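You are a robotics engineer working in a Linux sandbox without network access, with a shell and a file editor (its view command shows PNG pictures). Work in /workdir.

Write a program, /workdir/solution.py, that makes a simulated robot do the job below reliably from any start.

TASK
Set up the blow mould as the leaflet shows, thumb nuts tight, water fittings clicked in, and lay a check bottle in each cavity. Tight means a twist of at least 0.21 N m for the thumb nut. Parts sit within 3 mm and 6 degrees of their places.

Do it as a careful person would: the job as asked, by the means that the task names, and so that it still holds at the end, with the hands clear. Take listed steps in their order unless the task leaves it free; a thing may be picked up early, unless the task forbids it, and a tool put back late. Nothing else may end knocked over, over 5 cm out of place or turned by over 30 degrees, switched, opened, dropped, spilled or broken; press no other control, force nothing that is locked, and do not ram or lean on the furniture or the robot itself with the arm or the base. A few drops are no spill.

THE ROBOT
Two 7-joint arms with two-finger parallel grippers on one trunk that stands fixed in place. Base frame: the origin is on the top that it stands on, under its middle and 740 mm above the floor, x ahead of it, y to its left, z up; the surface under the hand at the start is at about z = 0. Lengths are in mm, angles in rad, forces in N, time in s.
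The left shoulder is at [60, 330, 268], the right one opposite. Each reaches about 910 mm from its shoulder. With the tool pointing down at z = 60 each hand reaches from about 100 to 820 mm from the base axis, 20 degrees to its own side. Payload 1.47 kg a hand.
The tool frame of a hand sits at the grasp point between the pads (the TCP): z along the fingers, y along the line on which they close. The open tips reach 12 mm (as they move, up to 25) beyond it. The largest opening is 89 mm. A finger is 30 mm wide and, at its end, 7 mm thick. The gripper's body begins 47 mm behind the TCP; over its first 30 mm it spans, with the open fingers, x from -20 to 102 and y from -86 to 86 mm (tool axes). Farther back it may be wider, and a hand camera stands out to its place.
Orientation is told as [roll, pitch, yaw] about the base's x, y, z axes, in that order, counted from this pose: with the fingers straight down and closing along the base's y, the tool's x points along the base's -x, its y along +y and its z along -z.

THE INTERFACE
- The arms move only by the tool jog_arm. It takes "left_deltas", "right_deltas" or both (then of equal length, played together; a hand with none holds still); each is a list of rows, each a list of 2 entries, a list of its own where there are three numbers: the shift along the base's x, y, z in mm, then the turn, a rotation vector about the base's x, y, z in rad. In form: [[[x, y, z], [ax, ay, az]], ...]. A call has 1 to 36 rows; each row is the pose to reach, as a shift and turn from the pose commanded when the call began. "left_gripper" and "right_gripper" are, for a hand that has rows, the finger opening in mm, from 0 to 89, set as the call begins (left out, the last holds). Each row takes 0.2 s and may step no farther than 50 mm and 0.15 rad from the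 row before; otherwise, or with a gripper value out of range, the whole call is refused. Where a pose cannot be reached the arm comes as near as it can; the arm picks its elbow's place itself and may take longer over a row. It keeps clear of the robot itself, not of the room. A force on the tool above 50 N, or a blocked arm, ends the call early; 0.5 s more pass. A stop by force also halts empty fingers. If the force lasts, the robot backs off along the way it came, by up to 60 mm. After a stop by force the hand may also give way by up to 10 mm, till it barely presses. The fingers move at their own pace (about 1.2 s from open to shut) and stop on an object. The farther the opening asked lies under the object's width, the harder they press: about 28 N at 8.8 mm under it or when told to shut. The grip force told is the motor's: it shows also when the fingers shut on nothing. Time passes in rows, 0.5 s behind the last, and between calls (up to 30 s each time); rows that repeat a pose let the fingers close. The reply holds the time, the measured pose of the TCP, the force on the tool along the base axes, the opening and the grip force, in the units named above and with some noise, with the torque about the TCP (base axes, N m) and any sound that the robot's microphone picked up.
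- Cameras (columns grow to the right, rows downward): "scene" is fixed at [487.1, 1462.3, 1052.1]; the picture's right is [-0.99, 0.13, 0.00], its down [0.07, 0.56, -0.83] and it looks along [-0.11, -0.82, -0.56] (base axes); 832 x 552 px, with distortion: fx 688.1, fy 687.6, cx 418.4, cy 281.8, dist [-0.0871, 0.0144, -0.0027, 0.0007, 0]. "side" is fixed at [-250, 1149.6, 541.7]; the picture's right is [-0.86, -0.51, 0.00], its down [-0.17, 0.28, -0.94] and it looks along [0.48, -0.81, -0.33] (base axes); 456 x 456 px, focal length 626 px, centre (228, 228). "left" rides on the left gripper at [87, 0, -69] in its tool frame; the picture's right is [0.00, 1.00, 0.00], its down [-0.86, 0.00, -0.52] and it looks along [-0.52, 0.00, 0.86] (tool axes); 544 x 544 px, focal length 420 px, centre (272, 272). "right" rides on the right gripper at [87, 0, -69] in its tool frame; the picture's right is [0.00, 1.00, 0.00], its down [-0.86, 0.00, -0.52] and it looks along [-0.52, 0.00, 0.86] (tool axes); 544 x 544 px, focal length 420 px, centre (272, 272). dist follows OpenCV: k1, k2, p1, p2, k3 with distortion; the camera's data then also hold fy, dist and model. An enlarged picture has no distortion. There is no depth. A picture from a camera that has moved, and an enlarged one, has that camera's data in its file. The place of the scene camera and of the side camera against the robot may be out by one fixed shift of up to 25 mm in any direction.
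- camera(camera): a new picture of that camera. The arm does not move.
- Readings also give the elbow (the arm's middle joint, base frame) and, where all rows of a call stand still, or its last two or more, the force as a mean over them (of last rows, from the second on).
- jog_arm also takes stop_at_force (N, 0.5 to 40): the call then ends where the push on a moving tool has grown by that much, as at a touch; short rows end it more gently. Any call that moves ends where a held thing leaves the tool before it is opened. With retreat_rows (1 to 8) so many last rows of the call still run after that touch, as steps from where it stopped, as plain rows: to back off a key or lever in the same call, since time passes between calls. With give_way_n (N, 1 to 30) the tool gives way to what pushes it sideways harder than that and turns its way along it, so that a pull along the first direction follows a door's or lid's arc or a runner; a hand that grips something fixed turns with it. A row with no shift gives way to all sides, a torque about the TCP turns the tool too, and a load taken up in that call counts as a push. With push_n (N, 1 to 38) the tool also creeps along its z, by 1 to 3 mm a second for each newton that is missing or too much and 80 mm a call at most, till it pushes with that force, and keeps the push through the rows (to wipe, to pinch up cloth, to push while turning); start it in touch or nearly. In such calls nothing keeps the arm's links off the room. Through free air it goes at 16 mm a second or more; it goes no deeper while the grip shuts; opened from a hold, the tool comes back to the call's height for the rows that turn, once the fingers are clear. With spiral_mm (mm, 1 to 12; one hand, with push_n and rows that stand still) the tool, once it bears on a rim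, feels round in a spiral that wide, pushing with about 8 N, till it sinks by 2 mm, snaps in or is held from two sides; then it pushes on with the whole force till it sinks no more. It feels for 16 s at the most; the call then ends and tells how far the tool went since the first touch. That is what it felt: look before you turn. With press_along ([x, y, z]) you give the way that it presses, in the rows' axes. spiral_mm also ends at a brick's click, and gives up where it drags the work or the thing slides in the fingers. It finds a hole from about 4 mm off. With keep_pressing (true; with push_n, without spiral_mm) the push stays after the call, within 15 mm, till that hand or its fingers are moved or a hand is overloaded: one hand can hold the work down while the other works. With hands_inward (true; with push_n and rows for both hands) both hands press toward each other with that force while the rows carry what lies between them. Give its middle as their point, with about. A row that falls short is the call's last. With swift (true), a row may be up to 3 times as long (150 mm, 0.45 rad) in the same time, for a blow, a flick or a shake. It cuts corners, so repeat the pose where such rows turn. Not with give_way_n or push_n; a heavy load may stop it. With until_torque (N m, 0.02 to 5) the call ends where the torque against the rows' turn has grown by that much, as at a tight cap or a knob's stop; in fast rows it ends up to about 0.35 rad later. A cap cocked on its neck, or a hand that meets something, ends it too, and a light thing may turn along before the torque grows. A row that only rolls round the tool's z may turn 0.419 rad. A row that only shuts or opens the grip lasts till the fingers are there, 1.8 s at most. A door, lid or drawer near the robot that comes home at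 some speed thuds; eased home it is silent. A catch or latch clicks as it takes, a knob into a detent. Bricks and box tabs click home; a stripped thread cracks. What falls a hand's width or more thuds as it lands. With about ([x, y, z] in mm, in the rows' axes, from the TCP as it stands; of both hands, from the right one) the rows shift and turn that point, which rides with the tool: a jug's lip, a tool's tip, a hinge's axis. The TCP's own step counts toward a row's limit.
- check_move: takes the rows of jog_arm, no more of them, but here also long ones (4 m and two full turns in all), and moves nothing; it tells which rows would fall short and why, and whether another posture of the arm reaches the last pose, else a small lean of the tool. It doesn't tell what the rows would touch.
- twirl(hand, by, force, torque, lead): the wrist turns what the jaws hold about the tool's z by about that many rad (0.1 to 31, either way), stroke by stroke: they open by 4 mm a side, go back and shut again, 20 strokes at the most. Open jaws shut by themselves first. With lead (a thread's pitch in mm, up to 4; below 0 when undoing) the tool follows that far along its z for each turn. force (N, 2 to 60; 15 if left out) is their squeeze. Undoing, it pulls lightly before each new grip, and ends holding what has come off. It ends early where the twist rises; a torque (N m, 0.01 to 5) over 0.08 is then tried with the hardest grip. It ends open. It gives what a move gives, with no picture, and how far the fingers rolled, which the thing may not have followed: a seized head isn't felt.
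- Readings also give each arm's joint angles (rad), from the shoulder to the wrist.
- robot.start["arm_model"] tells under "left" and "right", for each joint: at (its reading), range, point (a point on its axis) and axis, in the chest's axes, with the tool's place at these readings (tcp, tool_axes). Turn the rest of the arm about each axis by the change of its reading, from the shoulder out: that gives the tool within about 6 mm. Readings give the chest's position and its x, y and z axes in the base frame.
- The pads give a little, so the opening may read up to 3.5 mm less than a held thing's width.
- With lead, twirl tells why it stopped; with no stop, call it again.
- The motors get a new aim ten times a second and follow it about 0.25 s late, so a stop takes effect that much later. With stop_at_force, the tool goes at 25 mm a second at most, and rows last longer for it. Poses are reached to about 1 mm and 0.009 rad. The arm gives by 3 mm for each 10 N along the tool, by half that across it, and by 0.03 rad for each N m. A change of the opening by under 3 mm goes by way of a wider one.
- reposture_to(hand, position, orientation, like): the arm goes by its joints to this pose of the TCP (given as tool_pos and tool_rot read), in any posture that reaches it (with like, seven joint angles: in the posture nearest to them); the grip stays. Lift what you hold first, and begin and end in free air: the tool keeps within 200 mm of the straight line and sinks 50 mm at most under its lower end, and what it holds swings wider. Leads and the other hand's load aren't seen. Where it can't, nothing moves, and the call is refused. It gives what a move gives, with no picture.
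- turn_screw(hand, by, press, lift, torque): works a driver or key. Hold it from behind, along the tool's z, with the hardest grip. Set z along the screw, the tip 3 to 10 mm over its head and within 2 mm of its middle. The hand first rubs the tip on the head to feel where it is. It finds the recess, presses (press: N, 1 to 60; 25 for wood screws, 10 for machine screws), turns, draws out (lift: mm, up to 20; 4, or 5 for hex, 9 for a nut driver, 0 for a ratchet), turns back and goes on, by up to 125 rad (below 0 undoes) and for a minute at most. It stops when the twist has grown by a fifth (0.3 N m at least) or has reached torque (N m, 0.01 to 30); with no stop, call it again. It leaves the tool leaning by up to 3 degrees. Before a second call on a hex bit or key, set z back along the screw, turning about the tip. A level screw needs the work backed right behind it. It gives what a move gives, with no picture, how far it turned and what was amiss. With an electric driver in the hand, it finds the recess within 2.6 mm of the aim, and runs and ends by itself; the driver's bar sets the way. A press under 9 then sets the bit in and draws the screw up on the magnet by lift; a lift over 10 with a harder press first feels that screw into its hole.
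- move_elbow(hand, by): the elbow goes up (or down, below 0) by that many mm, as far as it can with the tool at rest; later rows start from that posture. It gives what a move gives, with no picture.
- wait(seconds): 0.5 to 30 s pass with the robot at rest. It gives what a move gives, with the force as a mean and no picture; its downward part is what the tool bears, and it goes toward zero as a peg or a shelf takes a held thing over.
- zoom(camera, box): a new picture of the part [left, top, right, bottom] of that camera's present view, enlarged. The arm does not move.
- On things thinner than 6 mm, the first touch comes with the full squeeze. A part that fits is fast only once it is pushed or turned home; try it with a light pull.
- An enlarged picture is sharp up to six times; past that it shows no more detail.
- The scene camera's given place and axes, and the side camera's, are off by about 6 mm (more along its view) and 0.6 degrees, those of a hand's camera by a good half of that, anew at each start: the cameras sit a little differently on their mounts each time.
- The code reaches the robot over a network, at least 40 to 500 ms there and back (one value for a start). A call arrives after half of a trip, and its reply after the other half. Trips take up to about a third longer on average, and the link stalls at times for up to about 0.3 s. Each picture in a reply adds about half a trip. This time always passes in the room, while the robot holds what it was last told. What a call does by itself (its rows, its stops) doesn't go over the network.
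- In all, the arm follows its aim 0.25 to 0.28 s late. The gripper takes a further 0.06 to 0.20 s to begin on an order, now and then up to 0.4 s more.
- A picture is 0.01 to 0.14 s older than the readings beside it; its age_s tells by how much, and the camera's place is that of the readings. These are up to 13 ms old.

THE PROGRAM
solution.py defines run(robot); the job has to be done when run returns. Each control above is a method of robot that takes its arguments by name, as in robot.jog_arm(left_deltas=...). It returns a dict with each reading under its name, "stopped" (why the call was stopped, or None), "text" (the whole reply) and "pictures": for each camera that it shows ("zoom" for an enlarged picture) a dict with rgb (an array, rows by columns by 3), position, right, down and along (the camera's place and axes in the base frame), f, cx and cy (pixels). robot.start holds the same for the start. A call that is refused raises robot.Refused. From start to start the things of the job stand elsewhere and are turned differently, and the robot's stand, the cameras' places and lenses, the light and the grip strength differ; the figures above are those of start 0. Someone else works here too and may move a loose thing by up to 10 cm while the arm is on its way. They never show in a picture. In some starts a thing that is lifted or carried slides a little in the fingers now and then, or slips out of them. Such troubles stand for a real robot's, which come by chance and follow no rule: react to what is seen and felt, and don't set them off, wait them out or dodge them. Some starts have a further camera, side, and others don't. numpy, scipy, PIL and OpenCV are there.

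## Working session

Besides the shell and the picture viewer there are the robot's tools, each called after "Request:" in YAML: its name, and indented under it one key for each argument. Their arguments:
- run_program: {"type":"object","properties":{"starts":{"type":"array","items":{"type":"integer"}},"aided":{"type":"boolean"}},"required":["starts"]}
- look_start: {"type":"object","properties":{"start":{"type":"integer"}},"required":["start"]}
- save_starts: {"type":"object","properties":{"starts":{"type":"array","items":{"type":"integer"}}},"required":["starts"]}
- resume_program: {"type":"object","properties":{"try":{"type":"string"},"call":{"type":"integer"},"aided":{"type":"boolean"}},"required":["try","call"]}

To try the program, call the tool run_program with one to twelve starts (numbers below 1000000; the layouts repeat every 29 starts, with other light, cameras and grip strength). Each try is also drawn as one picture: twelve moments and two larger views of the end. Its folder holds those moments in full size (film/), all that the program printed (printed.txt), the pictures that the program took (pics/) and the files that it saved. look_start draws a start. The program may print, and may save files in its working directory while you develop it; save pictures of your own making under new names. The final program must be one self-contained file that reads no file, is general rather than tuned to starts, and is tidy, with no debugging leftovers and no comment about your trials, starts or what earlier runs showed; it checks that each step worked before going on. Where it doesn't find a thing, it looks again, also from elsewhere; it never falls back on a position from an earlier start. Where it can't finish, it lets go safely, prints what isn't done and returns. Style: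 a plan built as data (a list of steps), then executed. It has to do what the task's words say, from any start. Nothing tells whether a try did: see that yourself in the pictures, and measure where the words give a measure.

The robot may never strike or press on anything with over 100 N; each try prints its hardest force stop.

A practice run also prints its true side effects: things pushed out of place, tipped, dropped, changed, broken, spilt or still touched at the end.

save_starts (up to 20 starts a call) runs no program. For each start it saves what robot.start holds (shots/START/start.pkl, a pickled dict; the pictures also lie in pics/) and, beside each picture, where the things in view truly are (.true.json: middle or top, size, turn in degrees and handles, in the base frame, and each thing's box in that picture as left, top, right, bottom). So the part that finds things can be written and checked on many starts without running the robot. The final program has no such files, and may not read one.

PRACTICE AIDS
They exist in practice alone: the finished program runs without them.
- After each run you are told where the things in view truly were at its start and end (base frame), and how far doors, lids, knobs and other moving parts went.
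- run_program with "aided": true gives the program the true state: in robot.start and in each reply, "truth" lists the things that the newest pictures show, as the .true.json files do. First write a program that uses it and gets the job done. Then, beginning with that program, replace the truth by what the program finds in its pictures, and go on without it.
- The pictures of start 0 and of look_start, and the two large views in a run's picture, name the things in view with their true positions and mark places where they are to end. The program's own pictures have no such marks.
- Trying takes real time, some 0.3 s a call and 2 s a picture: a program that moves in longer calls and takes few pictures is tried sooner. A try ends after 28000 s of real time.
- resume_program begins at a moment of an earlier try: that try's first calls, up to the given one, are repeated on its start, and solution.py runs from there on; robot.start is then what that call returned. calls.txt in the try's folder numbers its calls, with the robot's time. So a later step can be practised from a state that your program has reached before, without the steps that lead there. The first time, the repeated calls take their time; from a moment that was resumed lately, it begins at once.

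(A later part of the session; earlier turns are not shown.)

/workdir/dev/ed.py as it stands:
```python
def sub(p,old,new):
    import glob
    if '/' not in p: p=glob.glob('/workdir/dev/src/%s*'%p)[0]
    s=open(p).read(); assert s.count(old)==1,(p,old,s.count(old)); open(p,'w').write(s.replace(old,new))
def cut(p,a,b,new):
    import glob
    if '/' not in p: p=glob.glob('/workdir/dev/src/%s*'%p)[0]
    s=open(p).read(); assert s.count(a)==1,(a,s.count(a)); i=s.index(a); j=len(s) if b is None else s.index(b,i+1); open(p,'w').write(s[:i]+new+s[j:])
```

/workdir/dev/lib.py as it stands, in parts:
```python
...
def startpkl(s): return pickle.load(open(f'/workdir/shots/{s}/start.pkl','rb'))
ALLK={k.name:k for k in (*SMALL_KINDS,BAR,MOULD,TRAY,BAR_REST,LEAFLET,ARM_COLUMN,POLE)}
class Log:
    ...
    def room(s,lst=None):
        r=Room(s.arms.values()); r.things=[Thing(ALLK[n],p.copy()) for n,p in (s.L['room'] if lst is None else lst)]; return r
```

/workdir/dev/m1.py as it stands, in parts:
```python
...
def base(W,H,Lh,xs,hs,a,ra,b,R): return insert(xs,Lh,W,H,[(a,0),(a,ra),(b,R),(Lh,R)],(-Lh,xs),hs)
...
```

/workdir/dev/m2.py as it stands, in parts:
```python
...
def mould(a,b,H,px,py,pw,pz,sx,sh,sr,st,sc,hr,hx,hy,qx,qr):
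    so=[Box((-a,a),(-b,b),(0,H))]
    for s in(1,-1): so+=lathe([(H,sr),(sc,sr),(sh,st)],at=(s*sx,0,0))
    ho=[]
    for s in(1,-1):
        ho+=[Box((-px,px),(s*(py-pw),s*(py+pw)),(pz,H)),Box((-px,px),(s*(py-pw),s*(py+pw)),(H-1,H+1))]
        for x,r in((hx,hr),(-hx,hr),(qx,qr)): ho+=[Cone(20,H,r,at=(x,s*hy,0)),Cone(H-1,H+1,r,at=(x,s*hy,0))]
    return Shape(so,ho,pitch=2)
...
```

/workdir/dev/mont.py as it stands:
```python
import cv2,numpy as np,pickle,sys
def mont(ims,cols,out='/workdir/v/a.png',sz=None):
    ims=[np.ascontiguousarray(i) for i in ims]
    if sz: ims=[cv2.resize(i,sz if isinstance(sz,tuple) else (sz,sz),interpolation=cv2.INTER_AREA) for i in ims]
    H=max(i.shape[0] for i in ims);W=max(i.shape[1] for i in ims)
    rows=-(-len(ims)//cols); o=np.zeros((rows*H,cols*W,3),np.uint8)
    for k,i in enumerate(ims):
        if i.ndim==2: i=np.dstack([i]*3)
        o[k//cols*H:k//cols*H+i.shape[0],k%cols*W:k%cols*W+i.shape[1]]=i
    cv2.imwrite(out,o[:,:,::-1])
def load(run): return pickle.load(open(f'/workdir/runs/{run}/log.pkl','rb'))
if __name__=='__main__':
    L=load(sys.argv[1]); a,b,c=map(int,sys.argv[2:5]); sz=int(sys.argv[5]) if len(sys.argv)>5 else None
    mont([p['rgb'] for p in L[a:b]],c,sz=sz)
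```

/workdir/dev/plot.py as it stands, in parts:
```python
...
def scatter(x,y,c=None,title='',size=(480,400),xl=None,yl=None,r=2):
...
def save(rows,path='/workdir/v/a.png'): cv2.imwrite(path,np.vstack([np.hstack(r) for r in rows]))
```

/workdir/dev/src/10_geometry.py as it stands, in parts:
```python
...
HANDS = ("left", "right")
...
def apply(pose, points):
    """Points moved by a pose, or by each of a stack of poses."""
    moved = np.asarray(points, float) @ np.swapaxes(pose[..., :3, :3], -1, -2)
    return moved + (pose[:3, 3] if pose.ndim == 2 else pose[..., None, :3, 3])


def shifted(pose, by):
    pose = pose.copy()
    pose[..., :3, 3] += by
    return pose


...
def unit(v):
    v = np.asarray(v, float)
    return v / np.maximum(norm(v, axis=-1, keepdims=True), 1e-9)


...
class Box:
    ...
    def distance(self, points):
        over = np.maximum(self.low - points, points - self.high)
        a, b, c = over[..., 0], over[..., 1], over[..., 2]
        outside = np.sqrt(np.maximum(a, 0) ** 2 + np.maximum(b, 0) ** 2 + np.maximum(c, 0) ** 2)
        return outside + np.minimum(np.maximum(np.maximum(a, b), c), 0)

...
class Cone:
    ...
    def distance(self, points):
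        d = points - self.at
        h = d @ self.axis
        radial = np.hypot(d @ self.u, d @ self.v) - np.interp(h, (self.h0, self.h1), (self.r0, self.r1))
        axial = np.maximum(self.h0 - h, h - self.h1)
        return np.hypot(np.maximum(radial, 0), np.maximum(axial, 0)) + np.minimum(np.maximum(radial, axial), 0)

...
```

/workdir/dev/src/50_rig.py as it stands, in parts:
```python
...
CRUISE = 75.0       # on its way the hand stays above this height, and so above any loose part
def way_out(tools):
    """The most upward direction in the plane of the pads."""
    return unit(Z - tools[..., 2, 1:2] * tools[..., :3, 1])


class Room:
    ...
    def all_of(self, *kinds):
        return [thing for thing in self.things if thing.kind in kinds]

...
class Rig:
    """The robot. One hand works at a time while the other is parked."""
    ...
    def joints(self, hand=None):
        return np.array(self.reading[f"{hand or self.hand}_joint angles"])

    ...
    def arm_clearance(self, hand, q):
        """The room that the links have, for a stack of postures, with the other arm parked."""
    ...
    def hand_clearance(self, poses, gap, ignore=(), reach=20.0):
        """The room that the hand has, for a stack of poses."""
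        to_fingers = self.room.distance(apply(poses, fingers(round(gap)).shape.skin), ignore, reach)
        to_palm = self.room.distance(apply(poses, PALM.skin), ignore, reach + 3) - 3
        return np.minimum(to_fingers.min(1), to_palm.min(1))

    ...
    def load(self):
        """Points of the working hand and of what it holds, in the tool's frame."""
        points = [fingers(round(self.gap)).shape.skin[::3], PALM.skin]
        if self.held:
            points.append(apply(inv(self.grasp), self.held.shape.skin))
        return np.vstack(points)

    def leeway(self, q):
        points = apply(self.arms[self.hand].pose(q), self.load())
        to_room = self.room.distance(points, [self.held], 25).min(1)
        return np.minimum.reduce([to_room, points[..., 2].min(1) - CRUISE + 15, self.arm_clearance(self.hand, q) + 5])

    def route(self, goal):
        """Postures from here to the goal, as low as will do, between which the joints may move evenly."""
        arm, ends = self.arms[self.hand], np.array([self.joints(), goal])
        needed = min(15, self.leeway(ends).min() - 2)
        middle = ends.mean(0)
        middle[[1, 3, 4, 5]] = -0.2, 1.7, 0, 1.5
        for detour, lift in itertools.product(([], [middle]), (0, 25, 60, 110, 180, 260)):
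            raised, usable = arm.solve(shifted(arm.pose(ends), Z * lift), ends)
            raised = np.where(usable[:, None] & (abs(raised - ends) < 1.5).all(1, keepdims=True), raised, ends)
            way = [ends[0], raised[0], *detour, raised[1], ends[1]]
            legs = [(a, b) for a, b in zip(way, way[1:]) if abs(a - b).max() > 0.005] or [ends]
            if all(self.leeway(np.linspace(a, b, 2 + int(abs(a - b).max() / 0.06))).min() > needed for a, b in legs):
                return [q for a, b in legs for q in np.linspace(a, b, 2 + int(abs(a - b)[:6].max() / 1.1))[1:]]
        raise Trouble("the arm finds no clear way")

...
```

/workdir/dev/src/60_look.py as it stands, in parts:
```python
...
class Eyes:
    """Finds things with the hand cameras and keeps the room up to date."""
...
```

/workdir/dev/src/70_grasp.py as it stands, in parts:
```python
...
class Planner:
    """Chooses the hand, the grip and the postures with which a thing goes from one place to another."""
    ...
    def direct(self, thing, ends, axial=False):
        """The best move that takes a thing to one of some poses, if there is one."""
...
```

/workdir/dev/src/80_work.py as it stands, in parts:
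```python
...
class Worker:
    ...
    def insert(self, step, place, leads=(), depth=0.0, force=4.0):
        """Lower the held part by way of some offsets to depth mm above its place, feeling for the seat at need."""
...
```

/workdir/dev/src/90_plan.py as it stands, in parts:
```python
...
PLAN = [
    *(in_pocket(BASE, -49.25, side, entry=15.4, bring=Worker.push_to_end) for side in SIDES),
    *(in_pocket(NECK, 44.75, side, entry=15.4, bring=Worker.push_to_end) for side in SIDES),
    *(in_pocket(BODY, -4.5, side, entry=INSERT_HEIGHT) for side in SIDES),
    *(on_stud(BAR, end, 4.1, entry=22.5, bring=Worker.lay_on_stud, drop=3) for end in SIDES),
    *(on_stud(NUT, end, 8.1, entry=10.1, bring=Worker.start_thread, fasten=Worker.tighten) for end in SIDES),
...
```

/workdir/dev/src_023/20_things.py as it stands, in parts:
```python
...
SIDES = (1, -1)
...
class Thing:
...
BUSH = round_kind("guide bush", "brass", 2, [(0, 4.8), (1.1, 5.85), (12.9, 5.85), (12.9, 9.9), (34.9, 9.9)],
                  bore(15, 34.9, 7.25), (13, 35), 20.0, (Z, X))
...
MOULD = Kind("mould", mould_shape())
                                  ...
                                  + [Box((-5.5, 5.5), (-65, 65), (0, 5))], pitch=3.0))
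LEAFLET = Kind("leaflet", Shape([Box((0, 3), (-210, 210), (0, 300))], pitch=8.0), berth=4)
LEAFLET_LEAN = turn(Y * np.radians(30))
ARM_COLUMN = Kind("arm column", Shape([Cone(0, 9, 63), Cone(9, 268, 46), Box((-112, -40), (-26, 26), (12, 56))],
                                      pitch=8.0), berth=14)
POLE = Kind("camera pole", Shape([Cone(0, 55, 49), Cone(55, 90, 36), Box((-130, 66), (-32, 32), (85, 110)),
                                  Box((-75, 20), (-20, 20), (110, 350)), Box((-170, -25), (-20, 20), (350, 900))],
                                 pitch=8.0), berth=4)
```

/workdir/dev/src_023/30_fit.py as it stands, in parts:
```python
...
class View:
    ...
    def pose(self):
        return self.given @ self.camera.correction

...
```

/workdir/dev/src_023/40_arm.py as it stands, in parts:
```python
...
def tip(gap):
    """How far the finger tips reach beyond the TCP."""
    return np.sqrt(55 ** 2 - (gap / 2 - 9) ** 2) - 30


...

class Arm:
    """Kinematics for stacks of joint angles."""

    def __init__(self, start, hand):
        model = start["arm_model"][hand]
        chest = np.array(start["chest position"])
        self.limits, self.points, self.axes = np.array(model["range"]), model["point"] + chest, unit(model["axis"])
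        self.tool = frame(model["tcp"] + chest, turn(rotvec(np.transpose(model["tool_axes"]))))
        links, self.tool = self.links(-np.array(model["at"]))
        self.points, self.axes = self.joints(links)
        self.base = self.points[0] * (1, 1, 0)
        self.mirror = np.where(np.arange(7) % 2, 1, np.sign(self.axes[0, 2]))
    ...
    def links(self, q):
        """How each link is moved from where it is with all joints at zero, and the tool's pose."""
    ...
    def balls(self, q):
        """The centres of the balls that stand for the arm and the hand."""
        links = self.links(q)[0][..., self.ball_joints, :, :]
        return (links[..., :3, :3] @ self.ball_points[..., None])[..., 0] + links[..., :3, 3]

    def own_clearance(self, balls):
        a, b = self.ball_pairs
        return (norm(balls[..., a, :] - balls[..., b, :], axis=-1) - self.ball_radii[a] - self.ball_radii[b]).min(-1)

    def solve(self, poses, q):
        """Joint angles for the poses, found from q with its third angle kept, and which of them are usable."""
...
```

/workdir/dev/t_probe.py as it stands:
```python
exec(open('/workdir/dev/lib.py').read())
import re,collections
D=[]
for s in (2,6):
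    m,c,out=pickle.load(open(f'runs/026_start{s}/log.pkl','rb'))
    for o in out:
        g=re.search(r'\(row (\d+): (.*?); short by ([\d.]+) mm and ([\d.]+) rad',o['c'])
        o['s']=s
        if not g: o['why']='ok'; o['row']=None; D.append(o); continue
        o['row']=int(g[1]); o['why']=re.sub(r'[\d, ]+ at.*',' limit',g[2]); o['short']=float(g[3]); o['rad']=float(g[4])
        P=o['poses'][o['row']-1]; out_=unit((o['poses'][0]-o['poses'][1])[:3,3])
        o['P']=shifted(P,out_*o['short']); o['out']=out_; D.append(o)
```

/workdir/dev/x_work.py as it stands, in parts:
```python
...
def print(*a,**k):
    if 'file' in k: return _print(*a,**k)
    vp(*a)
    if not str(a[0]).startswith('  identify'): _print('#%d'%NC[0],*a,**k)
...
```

View /workdir/v/a.png

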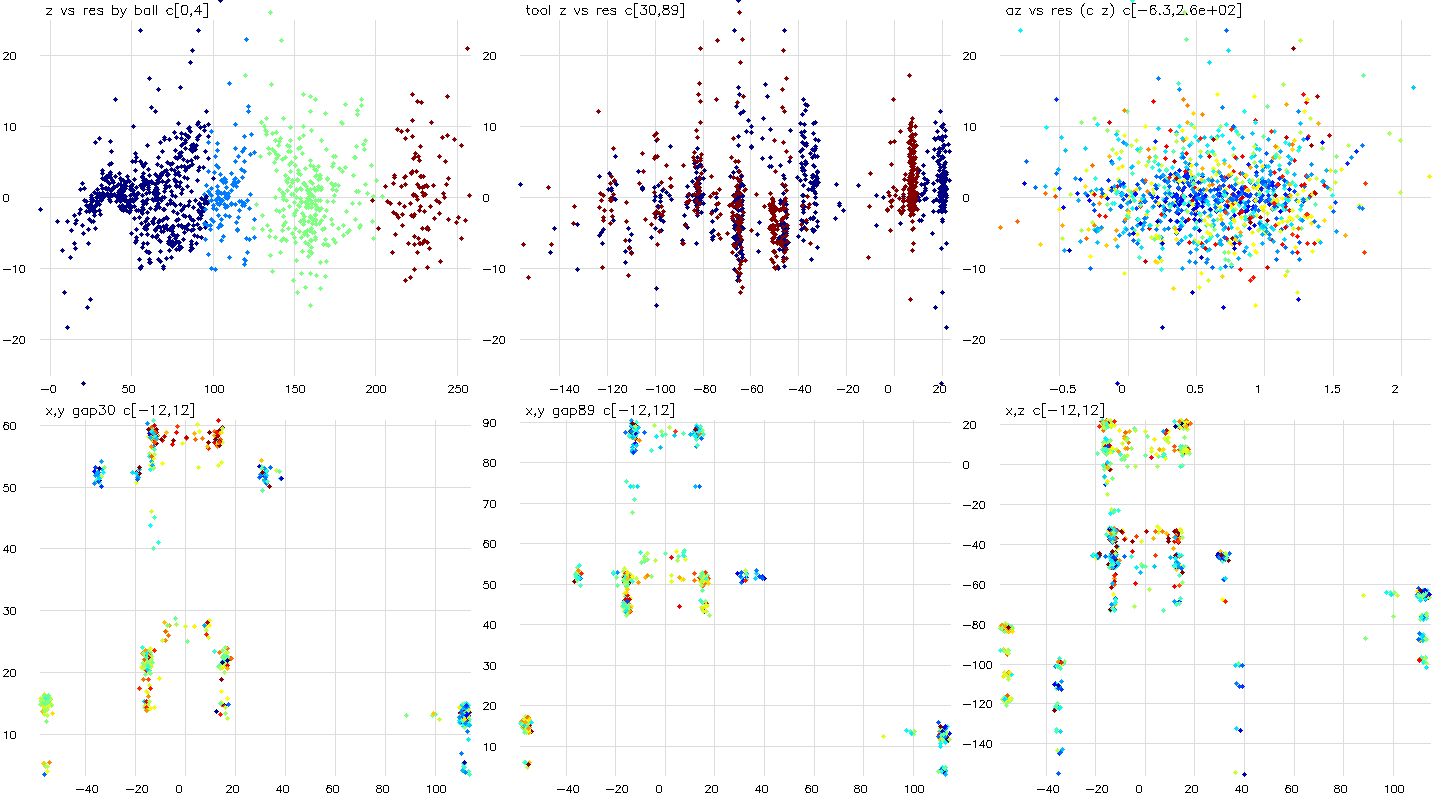

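```bash
cd /workdir; cat > dev/t_tmp.py <<'E'
exec(open('/workdir/dev/t_probe.py').read())
from plot import scatter,save
from scipy.optimize import least_squares
S=[o for o in D if o['tg'][1]==-330 and o['row'] and o['row']>2 and 'meet' in o['why'] and o['short']<12]
P=np.array([shifted(o['P'],-o['tg']) for o in S]); G=np.array([o['gap'] for o in S],float)
F0=np.array([[0,5,-10,14],[0,7,-32,14],[0,12,-48,16],[0,30,-68,18.]])
B0=np.array([[5,22,-72,32],[0,15,-120,40],[94,0,-82,20],[-42,0,-100,22],[0,0,-180,42],[0,0,-240,42.]])
C0=np.array([[17,0,53,68],[10,0,105,55],[3,0,160,62],[0,0,225,56],[0,0,270,56.]])
p0=np.vstack([F0,B0,C0]).ravel()
def res(p,full=False):
    p=p.reshape(-1,4); F,B,C=p[:len(F0)],p[len(F0):-len(C0)],p[-len(C0):]
    f=F[None,:,:3]+np.c_[0*G,G/2,tip(G)][:,None]; b=np.tile(B[None,:,:3],(len(G),1,1))
    h=np.concatenate([f,b],1); h=np.concatenate([h,h*(1,-1,1)],1); r=np.tile(np.r_[F[:,3],B[:,3]],2)
    W=h@P[:,:3,:3].transpose(0,2,1)+P[:,None,:3,3]
    d=(norm(W[:,:,None]-C[:,:3],axis=3)-r[:,None]-C[:,3]).reshape(len(G),-1); k=d.argmin(1)
    if full: return d.min(1),(k//len(C))%(len(F)+len(B)),k%len(C)
    return np.r_[d.min(1),0.05*(p.ravel()-p0)]
best=None; rng=np.random.default_rng(0)
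for t in range(12):
    x0=(p0 if best is None else best.x)+(t>0)*rng.normal(0,4,len(p0))
    r=least_squares(res,x0,loss='cauchy',f_scale=1.5,max_nfev=40)
    if best is None or r.cost<best.cost: best=r
p=best.x; d,hb,cb=res(p,True)
for i,row in enumerate(p.reshape(-1,4)): print(row.round(0), (hb==i).sum() if i<len(F0)+len(B0) else (cb==i-len(F0)-len(B0)).sum())
print(np.percentile(d,[1,5,25,50,75,90,95,99]))
j=np.random.default_rng(0).normal(0,.12,len(G)); own=np.array([o['hand']=='right' for o in S])
save([[scatter(hb+j,d,G,'hand ball vs res',yl=(-15,25)),scatter(cb+j,d,own,'col ball vs res (own)',yl=(-15,25)),scatter(P[:,2,3],d,np.arccos(np.clip(-P[:,2,2],-1,1)),'z vs res',yl=(-15,25))]])
E
time python3 dev/t_tmp.py; cat dev/t_plan.py
```

```text
[ -0.  -2. -17.  31.] 467
[  0.   7. -32.  14.] 0
[  0.  12. -48.  16.] 0
[ -0.  32. -74.  21.] 111
[ -0.  58. -45.  19.] 149
[  6.  20. -68.  45.] 30
[107.  12. -82.  12.] 241
[-54.  15. -83.  12.] 124
[ -21.   -1. -107.   45.] 32
[  -1.   -6. -265.   43.] 11
[16. -1. 64. 61.] 672
[ 10.  -3. 119.  53.] 146
[  3.  -7. 148.  60.] 169
[  6.   1. 193.  54.] 120
[-65. -20. 288. 124.] 58
[-7.28 -3.97 -1.08  0.09  1.27  3.67 11.18 44.66]
exec(open('/workdir/dev/lib.py').read())
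class Rob:
    def __init__(s,l): s.start=startpkl(l)
def show(m,th):
    a,b=m.start.place@m.grip.pose,m.end.place@m.grip.pose
    return '%s c%.1f(%.1f %.1f %.1f) tilt %.0f->%.0f open %.0f tcp %s end %s'%(m.hand[0],m.cost,m.grip.cost,m.start.cost,m.end.cost,np.degrees(np.arccos(-a[2,2]*.99999)),np.degrees(np.arccos(-b[2,2]*.99999)),m.start.opening-m.grip.width,(m.grip.pose[:3,3]+tip(m.grip.width)*m.grip.pose[:3,2]).round(0),m.end.place[:3,3].round(0))
quiet=sys.argv[1]=='q'
for run in sys.argv[1+quiet:]:
    g=Log(run); l=int(glob.glob('/workdir/runs/%s*'%run)[0].split('start')[1])%29
    rig=Rig(Rob(l)); rig.arms=g.arms; rig.room=g.room(g.L.get('surveyed')); eyes=Eyes(rig); eyes.bench=g.L['bench'] if 'bench' in g.L else np.array([[-50,-600],[650,700.]]); P=Planner(rig,eyes); room=rig.room; eyes.mould=room.all_of(MOULD)[0]
    mould=room.all_of(MOULD)[0]; print('==',run); T=time.time()
    for st in PLAN:
        c=[t for t in room.all_of(st.kind) if not t.placed]
        if not c: continue
        goal=mould.pose@st.place; th=min(c,key=lambda t:norm(t.middle-goal[:3,3])); t=time.time()
        ends=shifted(goal,Z*st.drop)@np.array(st.kind.likes); ms=[]; p0=th.pose
        for _ in range(3):
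            m=P.direct(th,ends,st.kind is NUT)
            if m: ms.append(m); break
            try: m=P.by_way_of_bench(th)
            except Trouble: ms=[]; break
            ms.append(m); th.pose=m.end.place
            if st.kind is NUT and .5<th.pose[2,2]<.9: th.pose=frame(th.pose[:3,3]*(1,1,0))
        th.pose=p0
        if not quiet or len(ms)!=1 or ms[0].cost>5 or time.time()-t>15: print('%-12s'%st.kind.name[:12],th.middle.round(0),'%.0f'%np.degrees(angle(th.pose[:3,:3]@th.kind.rests[0],Z)),'%.1fs'%(time.time()-t),' || '.join(show(m,th) for m in ms) or 'NONE',flush=True)
        th.pose=goal; th.placed=True
        if ms: rig.hand=ms[-1].hand
    print('   %.0fs'%(time.time()-T))
real	1m31.129s
user	2m3.731s
sys	0m0.163s
```

```bash
cd /workdir
ls runs/025_start0/*.pkl | tr '\n' ' '; cat > dev/t_tmp.py <<'E'
exec(open('/workdir/dev/lib.py').read())
class Rob:
    def __init__(s,l): s.start=startpkl(l)
g=Log('025_start0'); d=pickle.load(open('runs/025_start0/snap589.pkl','rb'))
rig=Rig(Rob(0)); rig.room.things[:]=[Thing(ALLK[n],p,placed=pl) for n,p,pl,m in d['room']]; eyes=Eyes(rig); eyes.bench=d['bench']; P=Planner(rig,eyes); room=rig.room; eyes.mould=room.all_of(MOULD)[0]
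th=[t for t in room.all_of(BUSH) if not t.placed][0]; th.pose=g.L['ident'][35]['got'][1]
st=[s for s in PLAN if s.name=='guide bush on the red side'][0]; rig.hand='right'
m=P.direct(th,eyes.mould.pose@st.place@np.array(st.kind.likes)); arm=rig.arms['right']
print(m.hand,m.cost,m.start.posture,m.end.posture,arm.limits.T)
rig.reading=dict(rig.reading); rig.reading['right_joint angles']=m.start.posture; rig.reading['right_finger_gap']=19; rig.held=th; rig.grasp=m.grip.pose
q0=m.start.posture
for q in rig.route(m.end.posture):
    Q=np.linspace(q0,q,8); print(q,arm.pose(q)[:3,3],arm.pose(q)[:3,2],'own',arm.own_clearance(arm.balls(Q)),'z',arm.pose(Q)[:,2,3]); print(arm.joints(arm.links(q)[0])[0][[3,5,6]].round()); q0=q
E
python3 dev/t_tmp.py; grep -n "#76[6-9]\|#7[7-9][0-9]\|#80[0-9]\|move guide bush" runs/025_start0/verbose.txt | cut -c1-220 | tail -38
```

```text
runs/025_start0/log.pkl runs/025_start0/snap109.pkl runs/025_start0/snap148.pkl runs/025_start0/snap173.pkl runs/025_start0/snap199.pkl runs/025_start0/snap227.pkl runs/025_start0/snap301.pkl runs/025_start0/snap326.pkl runs/025_start0/snap348.pkl runs/025_start0/snap369.pkl runs/025_start0/snap464.pkl runs/025_start0/snap500.pkl runs/025_start0/snap534.pkl runs/025_start0/snap569.pkl runs/025_start0/snap589.pkl runs/025_start0/snap803.pkl runs/025_start0/snap824.pkl runs/025_start0/snap847.pkl runs/025_start0/snap871.pkl right 5.769873676586394 [-0.33  0.02  0.    2.42  0.38  0.78  1.15] [ 0.22  0.62  0.    1.9   0.74  1.78 -2.72] [[-3.05 -2.02 -3.05 -0.05 -3.05 -1.66 -3.05]
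 [ 3.05  2.06  3.05  3.16  3.05  3.11  3.05]]
[-0.34 -0.03  0.    2.39  0.35  0.85  1.18] [ 455.72 -420.1   128.76] [ 0.05  0.26 -0.97] own [51.55 51.53 51.52 51.51 51.5  51.48 51.47 51.46] z [103.76 107.33 110.9  114.47 118.04 121.61 125.19 128.76]
[[ 100. -344.  563.]
 [ 380. -443.  375.]
 [ 448. -458.  273.]]
[ 0.22  0.56  0.    1.9   0.74  1.82 -2.69] [349.15 -86.79 139.87] [-0.84  0.48 -0.26] own [51.46 54.25 59.39 55.65 52.53 51.23 51.76 55.43] z [128.76 117.12 110.28 108.19 110.6  117.11 127.11 139.87]
[[ 256. -286.  488.]
 [ 524. -226.  270.]
 [ 474. -159.  179.]]
[ 0.22  0.62  0.    1.9   0.74  1.78 -2.72] [349.15 -86.79 114.87] [-0.84  0.48 -0.26] own [55.43 55.47 55.51 55.56 55.6  55.64 55.69 55.73] z [139.87 136.32 132.75 129.19 125.61 122.04 118.46 114.87]
[[ 267. -283.  477.]
 [ 525. -224.  246.]
 [ 474. -159.  154.]]
664: move guide bush [ 459. -399.   10.] right c5.9(2.1 2.2 1.6) tilt 15->75 open 6 tip [-5.  0. 33.] end [333. -77.  27.] 2s
687: move guide bush [ 459. -399.   10.] right c6.2(2.5 2.1 1.6) tilt 15->75 open 6 tip [-4.  0. 33.] end [333. -77.  27.] 2s
710: move guide bush [ 458. -399.   10.] right c6.3(2.5 2.2 1.6) tilt 15->75 open 6 tip [-4.  0. 33.] end [333. -77.  27.] 2s
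733: move guide bush [ 458. -400.   10.] right c6.1(2.5 2.0 1.6) tilt 15->75 open 6 tip [-4.  0. 33.] end [333. -77.  27.] 2s
742:   #766 repos r    -> [ 453.7 -421.9  131. ] F [0.4 0.1 0. ] gap 19.3 
744:   #767 repos r    -> [ 454.3 -421.7  105.6] F [0.2 0.8 0. ] gap 19.3 
745:   #768 jog_a r [  0.    0.  -66.2] 14 {'stop_at_force': 2.5} -> [ 454.4 -421.9   39.4] F [ 0.4  0.7 -0.7] gap 19.3 
746:   #769 jog_a r [-0.1  0.3  0.1] 1  -> [ 454.5 -422.1   39.8] F [ 0.6  0.5 -0.6] gap 19.3 
747:   #770 jog_a r [  0.   0. -10.] 4 {'stop_at_force': 2.5} -> [ 454.7 -421.6   30.8] F [-0.2 -0.4  0.6] gap 19.3 stopped in row 4 (right hand): touch
748:   #771 jog_a r [0. 0. 0.] 1 {'right_gripper': 26.0} -> [ 453.6 -421.4   30.6] F [-0.3 -0.1 -0.1] gap 25.4 right_mean force: [0.02, 0.21, 0.25]
749:   #772 jog_a r [ 0.   0.  72.5] 15 {'stop_at_force': 15} -> [ 453.9 -421.2  103. ] F [-0.1  0.8 -0.6] gap 25.4 
750:   #773 repos r    -> [ 438.  -476.3  215.1] F [0.2 0.4 0.2] gap 25.4 
751:   #774 jog_a r [0. 0. 0.] 1 {'right_gripper': 89.0} -> [ 438.  -476.2  214.9] F [0.1 0.3 0.1] gap 88.9 right_mean force: [0.36, -0.08, 0.12]
752:   #776 repos r    -> [ 534.4 -378.8  214.9] F [-0.4 -0.4 -0.6] gap 88.9 
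754:   #778 repos r    -> [ 436.1 -323.7  214.1] F [-0.4  0.1 -0.6] gap 88.9 
756: move guide bush [ 457. -400.   10.] right c6.1(2.7 2.2 1.2) tilt 61->30 open 9 tip [-6.  0. 24.] end [333. -77.  27.] 1s
757:   #780 repos r    -> [ 452.2 -427.1  103.1] F [ 0.5  0.1 -0.5] gap 88.9 
758:   #781 jog_a r [0. 0. 0.] 1 {'right_gripper': 29.0} -> [ 452.2 -427.1  103.2] F [0.9 0.  0.3] gap 29.7 right_mean force: [0.22, 0.01, 0.02]
760:   #784 jog_a r [ -0.6   0.4 -59.2] 12 {'stop_at_force': 4.0} -> [ 451.6 -427.1   44.1] F [-0.7 -0.8 -0.4] gap 29.7 
761:   #785 jog_a r [ 0.2  0.2 -0.1] 1  -> [ 451.5 -427.1   44.2] F [0.2 0.9 0.7] gap 29.7 
762:   #786 jog_a r [  0.   0. -16.] 7 {'stop_at_force': 4.0} -> [ 452.1 -426.5   27.8] F [ 0.  -0.8  0.5] gap 29.7 
763:   #787 jog_a r [0. 0. 0.] 1 {'right_gripper': 0.0} -> [ 452.  -426.1   27.8] F [-0.3 -0.3  0. ] gap 19.2 right_mean force: [-0.13, -0.04, 0.17]
764:   #788 jog_a r [ 0.   0.  75.2] 16 {'stop_at_force': 15} -> [ 451.4 -426.8  103.2] F [ 0.5  0.3 -0.4] gap 19.2 
765:   #789 repos r    -> [ 450.9 -427.1  163.4] F [-0.2 -0.1 -0.1] gap 19.2 
766:   #790 repos r    -> [ 378.7 -277.9  128.6] F [ 0.7 -0.4 -0.4] gap 19.2 
767:   #791 repos r    -> [313.8 -77.2 180.3] F [ 0.  -0.3 -0.6] gap 19.2 
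768:   #792 repos r    -> [314.2 -78.  120.5] F [ 0.   0.7 -0.6] gap 19.2 
771:   #795 jog_a r [  0.1  -0.7 -32.4] 9 {'stop_at_force': 4.0} -> [314.6 -78.8  88. ] F [ 0.7  0.3 -0.8] gap 19.2 
772:   #796 jog_a r [ 0.   0.5 -0.1] 1  -> [314.9 -77.8  88. ] F [-0.5  0.2 -0.4] gap 19.2 
773:   #797 jog_a r [  0.    0.  -16.8] 12 {'stop_at_force': 4.0} -> [314.6 -78.1  72. ] F [-0.9 -0.7  2.2] gap 19.2 
774:   #798 jog_a r [0. 0. 0.] 1 {'right_gripper': 30.0} -> [314.5 -77.9  70.9] F [ 0.   0.  -0.8] gap 29.9 right_mean force: [-0.55, -0.36, 0.83]
775:   #799 jog_a r [-0.   0.  33.3] 7 {'stop_at_force': 15} -> [313.7 -77.4 104.1] F [ 0.1  0.  -0.5] gap 29.9 
776:   #801 repos r    -> [342.4 -41.9 180.7] F [-0.5  0.2 -0.1] gap 29.9 
777:   #802 jog_a r [0. 0. 0.] 1 {'right_gripper': 89.0} -> [342.2 -42.  180.2] F [-0.1 -0.6 -0.3] gap 88.9 right_mean force: [0.06, 0.07, 0.13]
781:   #804 repos r    -> [131.2 -71.4 121.5] F [-0.1  1.   0.3] gap 88.9 
782:   #805 jog_a r [0. 0. 0.] 1 {'right_gripper': 28.0} -> [131.5 -71.9 121.9] F [-0.2  0.9 -0.5] gap 27.5 right_mean force: [-0.05, 0.02, 0.11]
784:   #808 jog_a r [ -0.6  -0.8 -59. ] 12 {'stop_at_force': 4.0} -> [130.7 -72.4  63.1] F [0.5 0.2 0.6] gap 27.5 
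785:   #809 jog_a r [  0.   0. -16.] 7 {'stop_at_force': 4.0} -> [130.8 -72.8  47. ] F [0.  0.1 0.3] gap 27.5 
```

```bash
cd /workdir; cat dev/ed.py; sed -n 1,120p dev/src/10_geometry.py; python3 - <<'E'
exec(open('/workdir/dev/lib.py').read())
print(np.array([[*Arm(startpkl(s),h).base[:2] ] for s in range(0,29,2) for h in HANDS]).reshape(-1,4).T)
E
```

```text
def sub(p,old,new):
    import glob
    if '/' not in p: p=glob.glob('/workdir/dev/src/%s*'%p)[0]
    s=open(p).read(); assert s.count(old)==1,(p,old,s.count(old)); open(p,'w').write(s.replace(old,new))
def cut(p,a,b,new):
    import glob
    if '/' not in p: p=glob.glob('/workdir/dev/src/%s*'%p)[0]
    s=open(p).read(); assert s.count(a)==1,(a,s.count(a)); i=s.index(a); j=len(s) if b is None else s.index(b,i+1); open(p,'w').write(s[:i]+new+s[j:])
"""Set up the blow mould as its leaflet shows. Lengths in mm, angles in rad, forces in N.

The hand cameras are calibrated on the mould. Every thing is then found by fitting the edges of
its model to pictures, and the same models keep the hands clear of the room. PLAN, at the end,
lists the steps.
"""
import contextlib
import functools
import itertools
from collections import namedtuple
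from dataclasses import dataclass

import cv2
import numpy as np
from numpy.lib.stride_tricks import sliding_window_view
from numpy.linalg import inv, norm
from scipy.optimize import least_squares
from scipy.spatial.transform import Rotation

X, Y, Z = np.eye(3)
HANDS = ("left", "right")


class Trouble(Exception):
    """Something did not go as it should."""


# ---------------------------------------------------------------- poses

def turn(rotvec):
    return Rotation.from_rotvec(rotvec).as_matrix()


def rotvec(matrix):
    return Rotation.from_matrix(matrix).as_rotvec()


def frame(origin=(0, 0, 0), axes=np.eye(3)):
    pose = np.eye(4)
    pose[:3, :3], pose[:3, 3] = axes, origin
    return pose


def apply(pose, points):
    """Points moved by a pose, or by each of a stack of poses."""
    moved = np.asarray(points, float) @ np.swapaxes(pose[..., :3, :3], -1, -2)
    return moved + (pose[:3, 3] if pose.ndim == 2 else pose[..., None, :3, 3])


def shifted(pose, by):
    pose = pose.copy()
    pose[..., :3, 3] += by
    return pose


def turned(pose, by, about):
    spin = turn(by)
    return frame(about + spin @ (pose[:3, 3] - about), spin @ pose[:3, :3])


def between(a, b, share=0.5):
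    spin = rotvec(b[:3, :3] @ a[:3, :3].T)
    return shifted(turned(a, share * spin, a[:3, 3]), share * (b - a)[:3, 3])


def unit(v):
    v = np.asarray(v, float)
    return v / np.maximum(norm(v, axis=-1, keepdims=True), 1e-9)


def angle(a, b):
    return float(np.arccos(np.clip(unit(a) @ unit(b), -1, 1)))


def swing(a, b):
    """The shortest rotation vector that takes direction a to direction b."""
    axis = np.cross(a, b)
    if norm(axis) < 1e-9:
        axis = np.cross(a, X if abs(a[0]) < 0.9 else Y)
    return unit(axis) * angle(a, b)


def yaw_of(pose):
    return float(np.arctan2(pose[1, 0], pose[0, 0]))


def grid(xs, ys, zs):
    return np.stack(np.meshgrid(xs, ys, zs, indexing="ij"), -1).reshape(-1, 3).astype(float)


def steps(low, high, pitch):
    return np.linspace(low, high, int(np.ceil((high - low) / pitch)) + 1)


def sphere(count):
    """Evenly spread directions."""
    k = np.arange(count)
    z, t = 1 - (2 * k + 1) / count, k * np.pi * (3 - np.sqrt(5))
    return np.column_stack([np.sqrt(1 - z ** 2) * np.cos(t), np.sqrt(1 - z ** 2) * np.sin(t), z])


def circle(count):
    return (np.arange(count) + 0.5) * 2 * np.pi / count


# ---------------------------------------------------------------- shapes

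def line(a, b, pitch):
    """Points along a straight edge, each followed by its direction."""
    a, b = np.asarray(a, float), np.asarray(b, float)
    count = max(1, round(norm(b - a) / pitch))
    points = a + np.outer((np.arange(count) + 0.5) / count, b - a)
    return np.hstack([points, np.tile(unit(b - a), (count, 1))])


def ring(centre, radius, pitch, u=X, v=Y):
    t = circle(max(12, round(2 * np.pi * radius / pitch)))[:, None]
    return np.hstack([centre + radius * (np.cos(t) * u + np.sin(t) * v), np.cos(t) * v - np.sin(t) * u])


[[  60.    60.    59.9   60.1   60.    59.9   60.    60.    60.1   59.9   60.2   60.1   60.1   59.9   60.1]
 [ 330.2  329.9  330.1  330.1  330.   329.9  329.9  329.8  329.9  330.   329.9  329.8  330.   330.   329.9]
 [  60.    60.    59.9   60.1   60.    59.9   60.    60.    60.1   59.9   60.2   60.1   60.1   59.9   60.1]
 [-329.8 -330.1 -329.9 -329.9 -330.  -330.1 -330.1 -330.2 -330.1 -330.  -330.1 -330.2 -330.  -330.  -330.1]]
```

```bash
cd /workdir; python3 - <<'E'
import sys; sys.path.insert(0,'/workdir/dev')
from ed import *
sub('40','''

class Arm:
''','''COLUMNS = np.array([(60.0, 330.0, 0.0), (60.0, -330.0, 0.0)])
COLUMN_BALLS = np.array([(16, 0, 64, 64), (10, 0, 119, 57), (3, 0, 148, 66), (6, 0, 193, 59), (0, 0, 245, 60)])


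def column_clearance(tools, gap):
    """How much nearer the robot would let a hand come to an arm's column, for a stack of poses."""
    y, z = gap / 2, tip(gap)
    hand = np.array([(x, s * y, z, radius) for s in SIDES for x, y, z, radius in (
        (0, y - 2, z - 17, 31), (0, y + 32, z - 74, 21), (0, 58, -45, 19), (6, 20, -68, 45), (-21, 0, -107, 45),
        (107, 12, -82, 12), (-54, 15, -83, 12), (0, 0, -200, 40))])
    apart = apply(tools, hand[:, :3])[:, :, None, None] - (COLUMNS[:, None] + COLUMN_BALLS[:, :3])
    return (norm(apart, axis=-1) - hand[:, 3, None, None] - COLUMN_BALLS[:, 3]).min((1, 2, 3))


def off_columns(tools, reach):
    """A level direction away from the arms' columns that fades out at reach mm from them."""
    away = (tools[..., None, :3, 3] - COLUMNS) * (1, 1, 0)
    return (unit(away) * np.clip((reach - norm(away, axis=-1, keepdims=True)) / 80, 0, 1)).sum(-2)


class Arm:
''')
sub('50','''    """The most upward direction in the plane of the pads."""
    return unit(Z - tools[..., 2, 1:2] * tools[..., :3, 1])''','''    """The direction, in the plane of the pads, that leads up and away from the arms' columns."""
    way, closing = Z + off_columns(tools, 170), tools[..., :3, 1]
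    return unit(way - (way * closing).sum(-1, keepdims=True) * closing)''')
sub('50','''        return np.minimum(to_fingers.min(1), to_palm.min(1))''','''        return np.minimum.reduce([to_fingers.min(1), to_palm.min(1), column_clearance(poses, gap)])''')
sub('50','''        points = apply(self.arms[self.hand].pose(q), self.load())
        to_room = self.room.distance(points, [self.held], 25).min(1)
        return np.minimum.reduce([to_room, points[..., 2].min(1) - CRUISE + 15, self.arm_clearance(self.hand, q) + 5])''',
'''        tools = self.arms[self.hand].pose(q)
        points = apply(tools, self.load())
        return np.minimum.reduce([self.room.distance(points, [self.held], 25).min(1), column_clearance(tools, self.gap),
                                  points[..., 2].min(1) - CRUISE + 15, self.arm_clearance(self.hand, q) + 5])''')
sub('50','''            raised, usable = arm.solve(shifted(arm.pose(ends), Z * lift), ends)''','''            raised, usable = arm.solve(shifted(tools, lift * (Z + off_columns(tools, 260))), ends)''')
sub('50','''        needed = min(15, self.leeway(ends).min() - 2)
''','''        tools, needed = arm.pose(ends), min(15, self.leeway(ends).min() - 2)
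''')
sub('20','''                                      pitch=8.0), berth=14)''','''                                      pitch=8.0), berth=4)''')
sub('20','''                                 pitch=8.0), berth=4)
''' if False else '''Box((-170, -25), (-20, 20), (350, 900))],
                                 pitch=8.0), berth=4)''','''Box((-170, -25), (-20, 20), (350, 900))],
                                 pitch=8.0), berth=9)''')
E
cat > dev/t_tmp.py <<'E'
exec(open('/workdir/dev/t_probe.py').read())
S=[o for o in D if o['tg'][1]==-330 and o['row'] and o['row']>2 and 'meet' in o['why'] and o['short']<12]
for h in HANDS:
  d=np.array([column_clearance(o['P'][None],o['gap'])[0] for o in S if o['hand']==h]); print(h,np.percentile(d,[1,5,25,50,75,90,95,97,99]))
for o in S:
    d=column_clearance(o['P'][None],o['gap'])[0]
    if d>5: print(o['hand'],o['gap'],'%.0f'%d,(o['P'][:3,3]-o['tg']).round(),o['P'][:3,2],o['P'][:3,0],o['why'][-12:])
S=[o for o in D if o['tg'][1]==0 and o['row'] and o['row']>2 and 'meet' in o['why'] and o['short']<12]
rig=Rig(type('R',(),dict(start=startpkl(2))))
print(np.percentile([rig.hand_clearance(o['P'][None],o['gap'])[0] if o['P'][2,3]>0 else 0 for o in S],[50,90,95,99]))
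E
python3 dev/t_tmp.py | cut -c1-140 | head -70
```

```text
Traceback (most recent call last):
  File "/workdir/dev/t_tmp.py", line 4, in <module>
    d=np.array([column_clearance(o['P'][None],o['gap'])[0] for o in S if o['hand']==h]); print(h,np.percentile(d,[1,5,25,50,75,90,95,97,99]))
                ~~~~~~~~~~~~~~~~^^^^^^^^^^^^^^^^^^^^^^^
  File "/workdir/dev/src/40_arm.py", line 46, in column_clearance
    (0, y - 2, z - 17, 31), (0, y + 32, z - 74, 21), (0, 58, -45, 19), (6, 20, -68, 45), (-21, 0, -107, 45),
        ^
UnboundLocalError: cannot access local variable 'y' where it is not associated with a value
```

```bash
cd /workdir; python3 - <<'E'
import sys; sys.path.insert(0,'/workdir/dev')
from ed import *
cut('40','''    y, z = gap / 2, tip(gap)
    hand = np.array''','''    apart = apply(tools''','''    y, z = gap / 2, tip(gap)
    half = np.array([(0, y - 2, z - 17, 31), (0, y + 32, z - 74, 21), (0, 58, -45, 19), (6, 20, -68, 45),
                     (-21, 0, -107, 45), (107, 12, -82, 12), (-54, 15, -83, 12), (0, 0, -200, 40)])
    hand = np.vstack([half, half * (1, -1, 1, 1)])
''')
E
python3 dev/t_tmp.py | cut -c1-140 | head -70
```

```text
left [-14.21 -12.18  -7.47  -5.    -3.17  -1.09   1.46   5.05  24.53]
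right [-12.74  -9.79  -5.83  -3.9   -1.95  16.21  31.63  36.68  43.  ]
left 30 6 [ 88.  67. 145.] [-0.03 -0.78 -0.63] [-0.74 -0.4   0.53] he other arm
left 30 9 [ 49. 105. 103.] [ 0.13 -0.62 -0.78] [-0.54 -0.7   0.46] he other arm
left 89 14 [ 58. 180. 159.] [ 0.03 -0.05 -1.  ] [-0.28 -0.96  0.04] he other arm
left 89 67 [ 53. 163.  31.] [ 0.32 -0.71 -0.63] [-0.43 -0.7   0.57] robot's body
left 89 8 [131.  25. 143.] [-0.01  0.   -1.  ] [ 1.   -0.08 -0.01] he other arm
left 89 86 [ 71. 173.   5.] [ 0.27 -0.84 -0.47] [ 0.84  0.45 -0.31] robot's body
left 89 13 [ 40.  97. 158.] [-0.04 -0.38 -0.92] [ 0.5   0.79 -0.35] he other arm
left 89 14 [104. 118. 159.] [-0.13 -0.15 -0.98] [-0.92 -0.35  0.18] he other arm
left 89 21 [ 80.  91. 158.] [ 0.14 -0.95 -0.29] [-0.99 -0.14 -0.04] robot's body
right 30 33 [164.  79.  23.] [ 0.  0. -1.] [ 0.76 -0.65  0.  ] robot's body
right 30 29 [162.  78.  15.] [ 0.  0. -1.] [ 0.72 -0.69  0.  ] robot's body
right 30 36 [147. 107.  37.] [ 0.  0. -1.] [ 0.31 -0.95  0.  ] robot's body
right 30 41 [142. 104.  35.] [-0.07 -0.01 -1.  ] [-0.15 -0.99  0.02] robot's body
right 30 26 [145. 106.  38.] [-0.08  0.02 -1.  ] [-0.33 -0.94  0.01] robot's body
right 30 42 [147. 107.  42.] [ 0.  0. -1.] [ 0.16 -0.99  0.  ] robot's body
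right 30 41 [162.  79.  20.] [ 0.  0. -1.] [0.79 0.61 0.  ] robot's body
right 30 31 [164.  80.  17.] [ 0.  0. -1.] [-0.19  0.98  0.  ] robot's body
right 30 43 [163.  79.  25.] [ 0.  0. -1.] [0.76 0.65 0.  ] robot's body
right 30 34 [147.  71.  10.] [-0.07 -0.03 -1.  ] [ 0.42  0.91 -0.05] robot's body
right 30 21 [130.  63.   5.] [-0.1  -0.09 -0.99] [ 0.38  0.92 -0.12] robot's body
right 30 23 [160. -24.  10.] [-0.14 -0.05 -0.99] [-0.84 -0.52  0.15] robot's body
right 30 30 [180. -27.  36.] [ 0.  0. -1.] [-0.44 -0.9   0.  ] robot's body
right 30 5 [149. -22.  48.] [-0.41 -0.23 -0.89] [-0.9  -0.09  0.43] robot's body
right 89 47 [181. -18.  25.] [ 0.  0. -1.] [0.87 0.49 0.  ] robot's body
right 89 34 [169. -17.  23.] [-0.03  0.03 -1.  ] [ 0.98  0.18 -0.02] robot's body
right 89 6 [181. -13.  22.] [ 0.  0. -1.] [0.06 1.   0.  ] robot's body
right 89 20 [182. -13.  15.] [ 0.  0. -1.] [0.53 0.85 0.  ] robot's body
right 89 40 [120. 120.   7.] [-0.01 -0.05 -1.  ] [-0.02  1.   -0.05] robot's body
right 89 47 [127. 128.  16.] [ 0.  0. -1.] [-0.02  1.    0.  ] robot's body
right 89 23 [147. -36.  18.] [-0.07  0.15 -0.99] [ 0.91 -0.39 -0.12] robot's body
right 89 9 [135. -33.  31.] [-0.15  0.   -0.99] [ 0.54 -0.84 -0.09] robot's body
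right 89 31 [176. -43.  26.] [ 0.  0. -1.] [ 0.37 -0.93  0.  ] robot's body
right 89 15 [151. 102.  16.] [ 0.  0. -1.] [-0.33  0.94  0.  ] robot's body
right 89 34 [150. 101.  24.] [ 0.  0. -1.] [0.01 1.   0.  ] robot's body
left 30 83 [ 48. 187.  73.] [ 0.16 -0.56 -0.81] [-0.88 -0.45  0.13] robot's body
left 30 13 [ 37. 146.  13.] [ 0.04 -0.05 -1.  ] [-0.71 -0.7   0.01] robot's body
left 30 29 [108. 125.  97.] [-0.12 -0.13 -0.98] [-0.74  0.67 -0.  ] robot's body
left 30 40 [123. 141.  42.] [ 0.  0. -1.] [-0.64  0.77  0.  ] robot's body
left 30 28 [113. 130.  46.] [ 0.  0. -1.] [-0.61  0.79  0.  ] robot's body
left 89 8 [ 32. 137. 155.] [ 0.  0. -1.] [0.94 0.35 0.  ] he other arm
left 89 30 [ 35. 147.  28.] [ 0.24 -0.57 -0.78] [ 0.9   0.44 -0.04] robot's body
left 89 7 [ 86. 133.  90.] [ 0.  0. -1.] [-0.54  0.84  0.  ] robot's body
left 89 15 [ 91. 140.  69.] [ 0.  0. -1.] [-0.56  0.83  0.  ] robot's body
left 89 14 [ 91. 141.  19.] [ 0.  0. -1.] [-0.57  0.82  0.  ] robot's body
left 89 72 [ 53. 173. 124.] [ 0.41 -0.84 -0.35] [0.91 0.38 0.14] robot's body
left 89 43 [ 69. 168.  32.] [-0.18 -0.21 -0.96] [-0.85  0.52  0.04] robot's body
left 89 13 [ 52. 128.  38.] [ 0.  0. -1.] [-0.44  0.9   0.  ] robot's body
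left 89 7 [ 48. 118. 144.] [ 0.  0. -1.] [-0.25  0.97  0.  ] he other arm
left 89 5 [ 48. 118. 129.] [ 0.  0. -1.] [-0.39  0.92  0.  ] he other arm
left 89 21 [129. 131.  41.] [ 0.  0. -1.] [-0.65  0.76  0.  ] robot's body
left 89 11 [ 55. 126. 141.] [ 0.  0. -1.] [0.31 0.95 0.  ] he other arm
right 30 24 [180. -12.  26.] [ 0.  0. -1.] [-0.09  1.    0.  ] robot's body
right 30 39 [181. -12.  19.] [ 0.  0. -1.] [-0.61  0.79  0.  ] robot's body
right 30 51 [163.  80.  20.] [ 0.  0. -1.] [0.33 0.94 0.  ] robot's body
right 30 30 [162.  80.  14.] [ 0.  0. -1.] [-0.19  0.98  0.  ] robot's body
right 30 32 [163.  80.  29.] [ 0.  0. -1.] [-0.15  0.99  0.  ] robot's body
right 30 26 [162.  80.  21.] [ 0.  0. -1.] [-0.55  0.84  0.  ] robot's body
right 30 8 [ 98. 146. 104.] [ 0.  0. -1.] [-0.13 -0.99  0.  ] robot's body
right 30 12 [104. 154.  22.] [-0.05 -0.06 -1.  ] [-0.58 -0.81  0.08] robot's body
right 30 9 [105. 155.  91.] [ 0.  0. -1.] [-0.24 -0.97  0.  ] robot's body
right 89 19 [142. 110.  21.] [ 0.  0. -1.] [-0.9   0.44  0.  ] robot's body
right 89 20 [151.  41.  11.] [-0.46  0.11 -0.88] [-0.87  0.14  0.47] robot's body
right 89 22 [162.  44.  32.] [-0.34 -0.27 -0.9 ] [-0.92 -0.12  0.38] robot's body
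right 89 38 [146.  40.  96.] [-0.56 -0.03 -0.83] [-0.83  0.09  0.56] robot's body
right 89 6 [121.  40. 139.] [ 0.  0. -1.] [0.55 0.83 0.  ] robot's body
right 89 11 [117.  38.  18.] [-0.19 -0.11 -0.98] [ 0.9   0.38 -0.22] robot's body
right 89 5 [120.  39. 148.] [ 0.  0. -1.] [0.58 0.81 0.  ] robot's body
right 89 5 [131.  97.  45.] [-0.05 -0.02 -1.  ] [-0.71  0.7   0.02] robot's body
```

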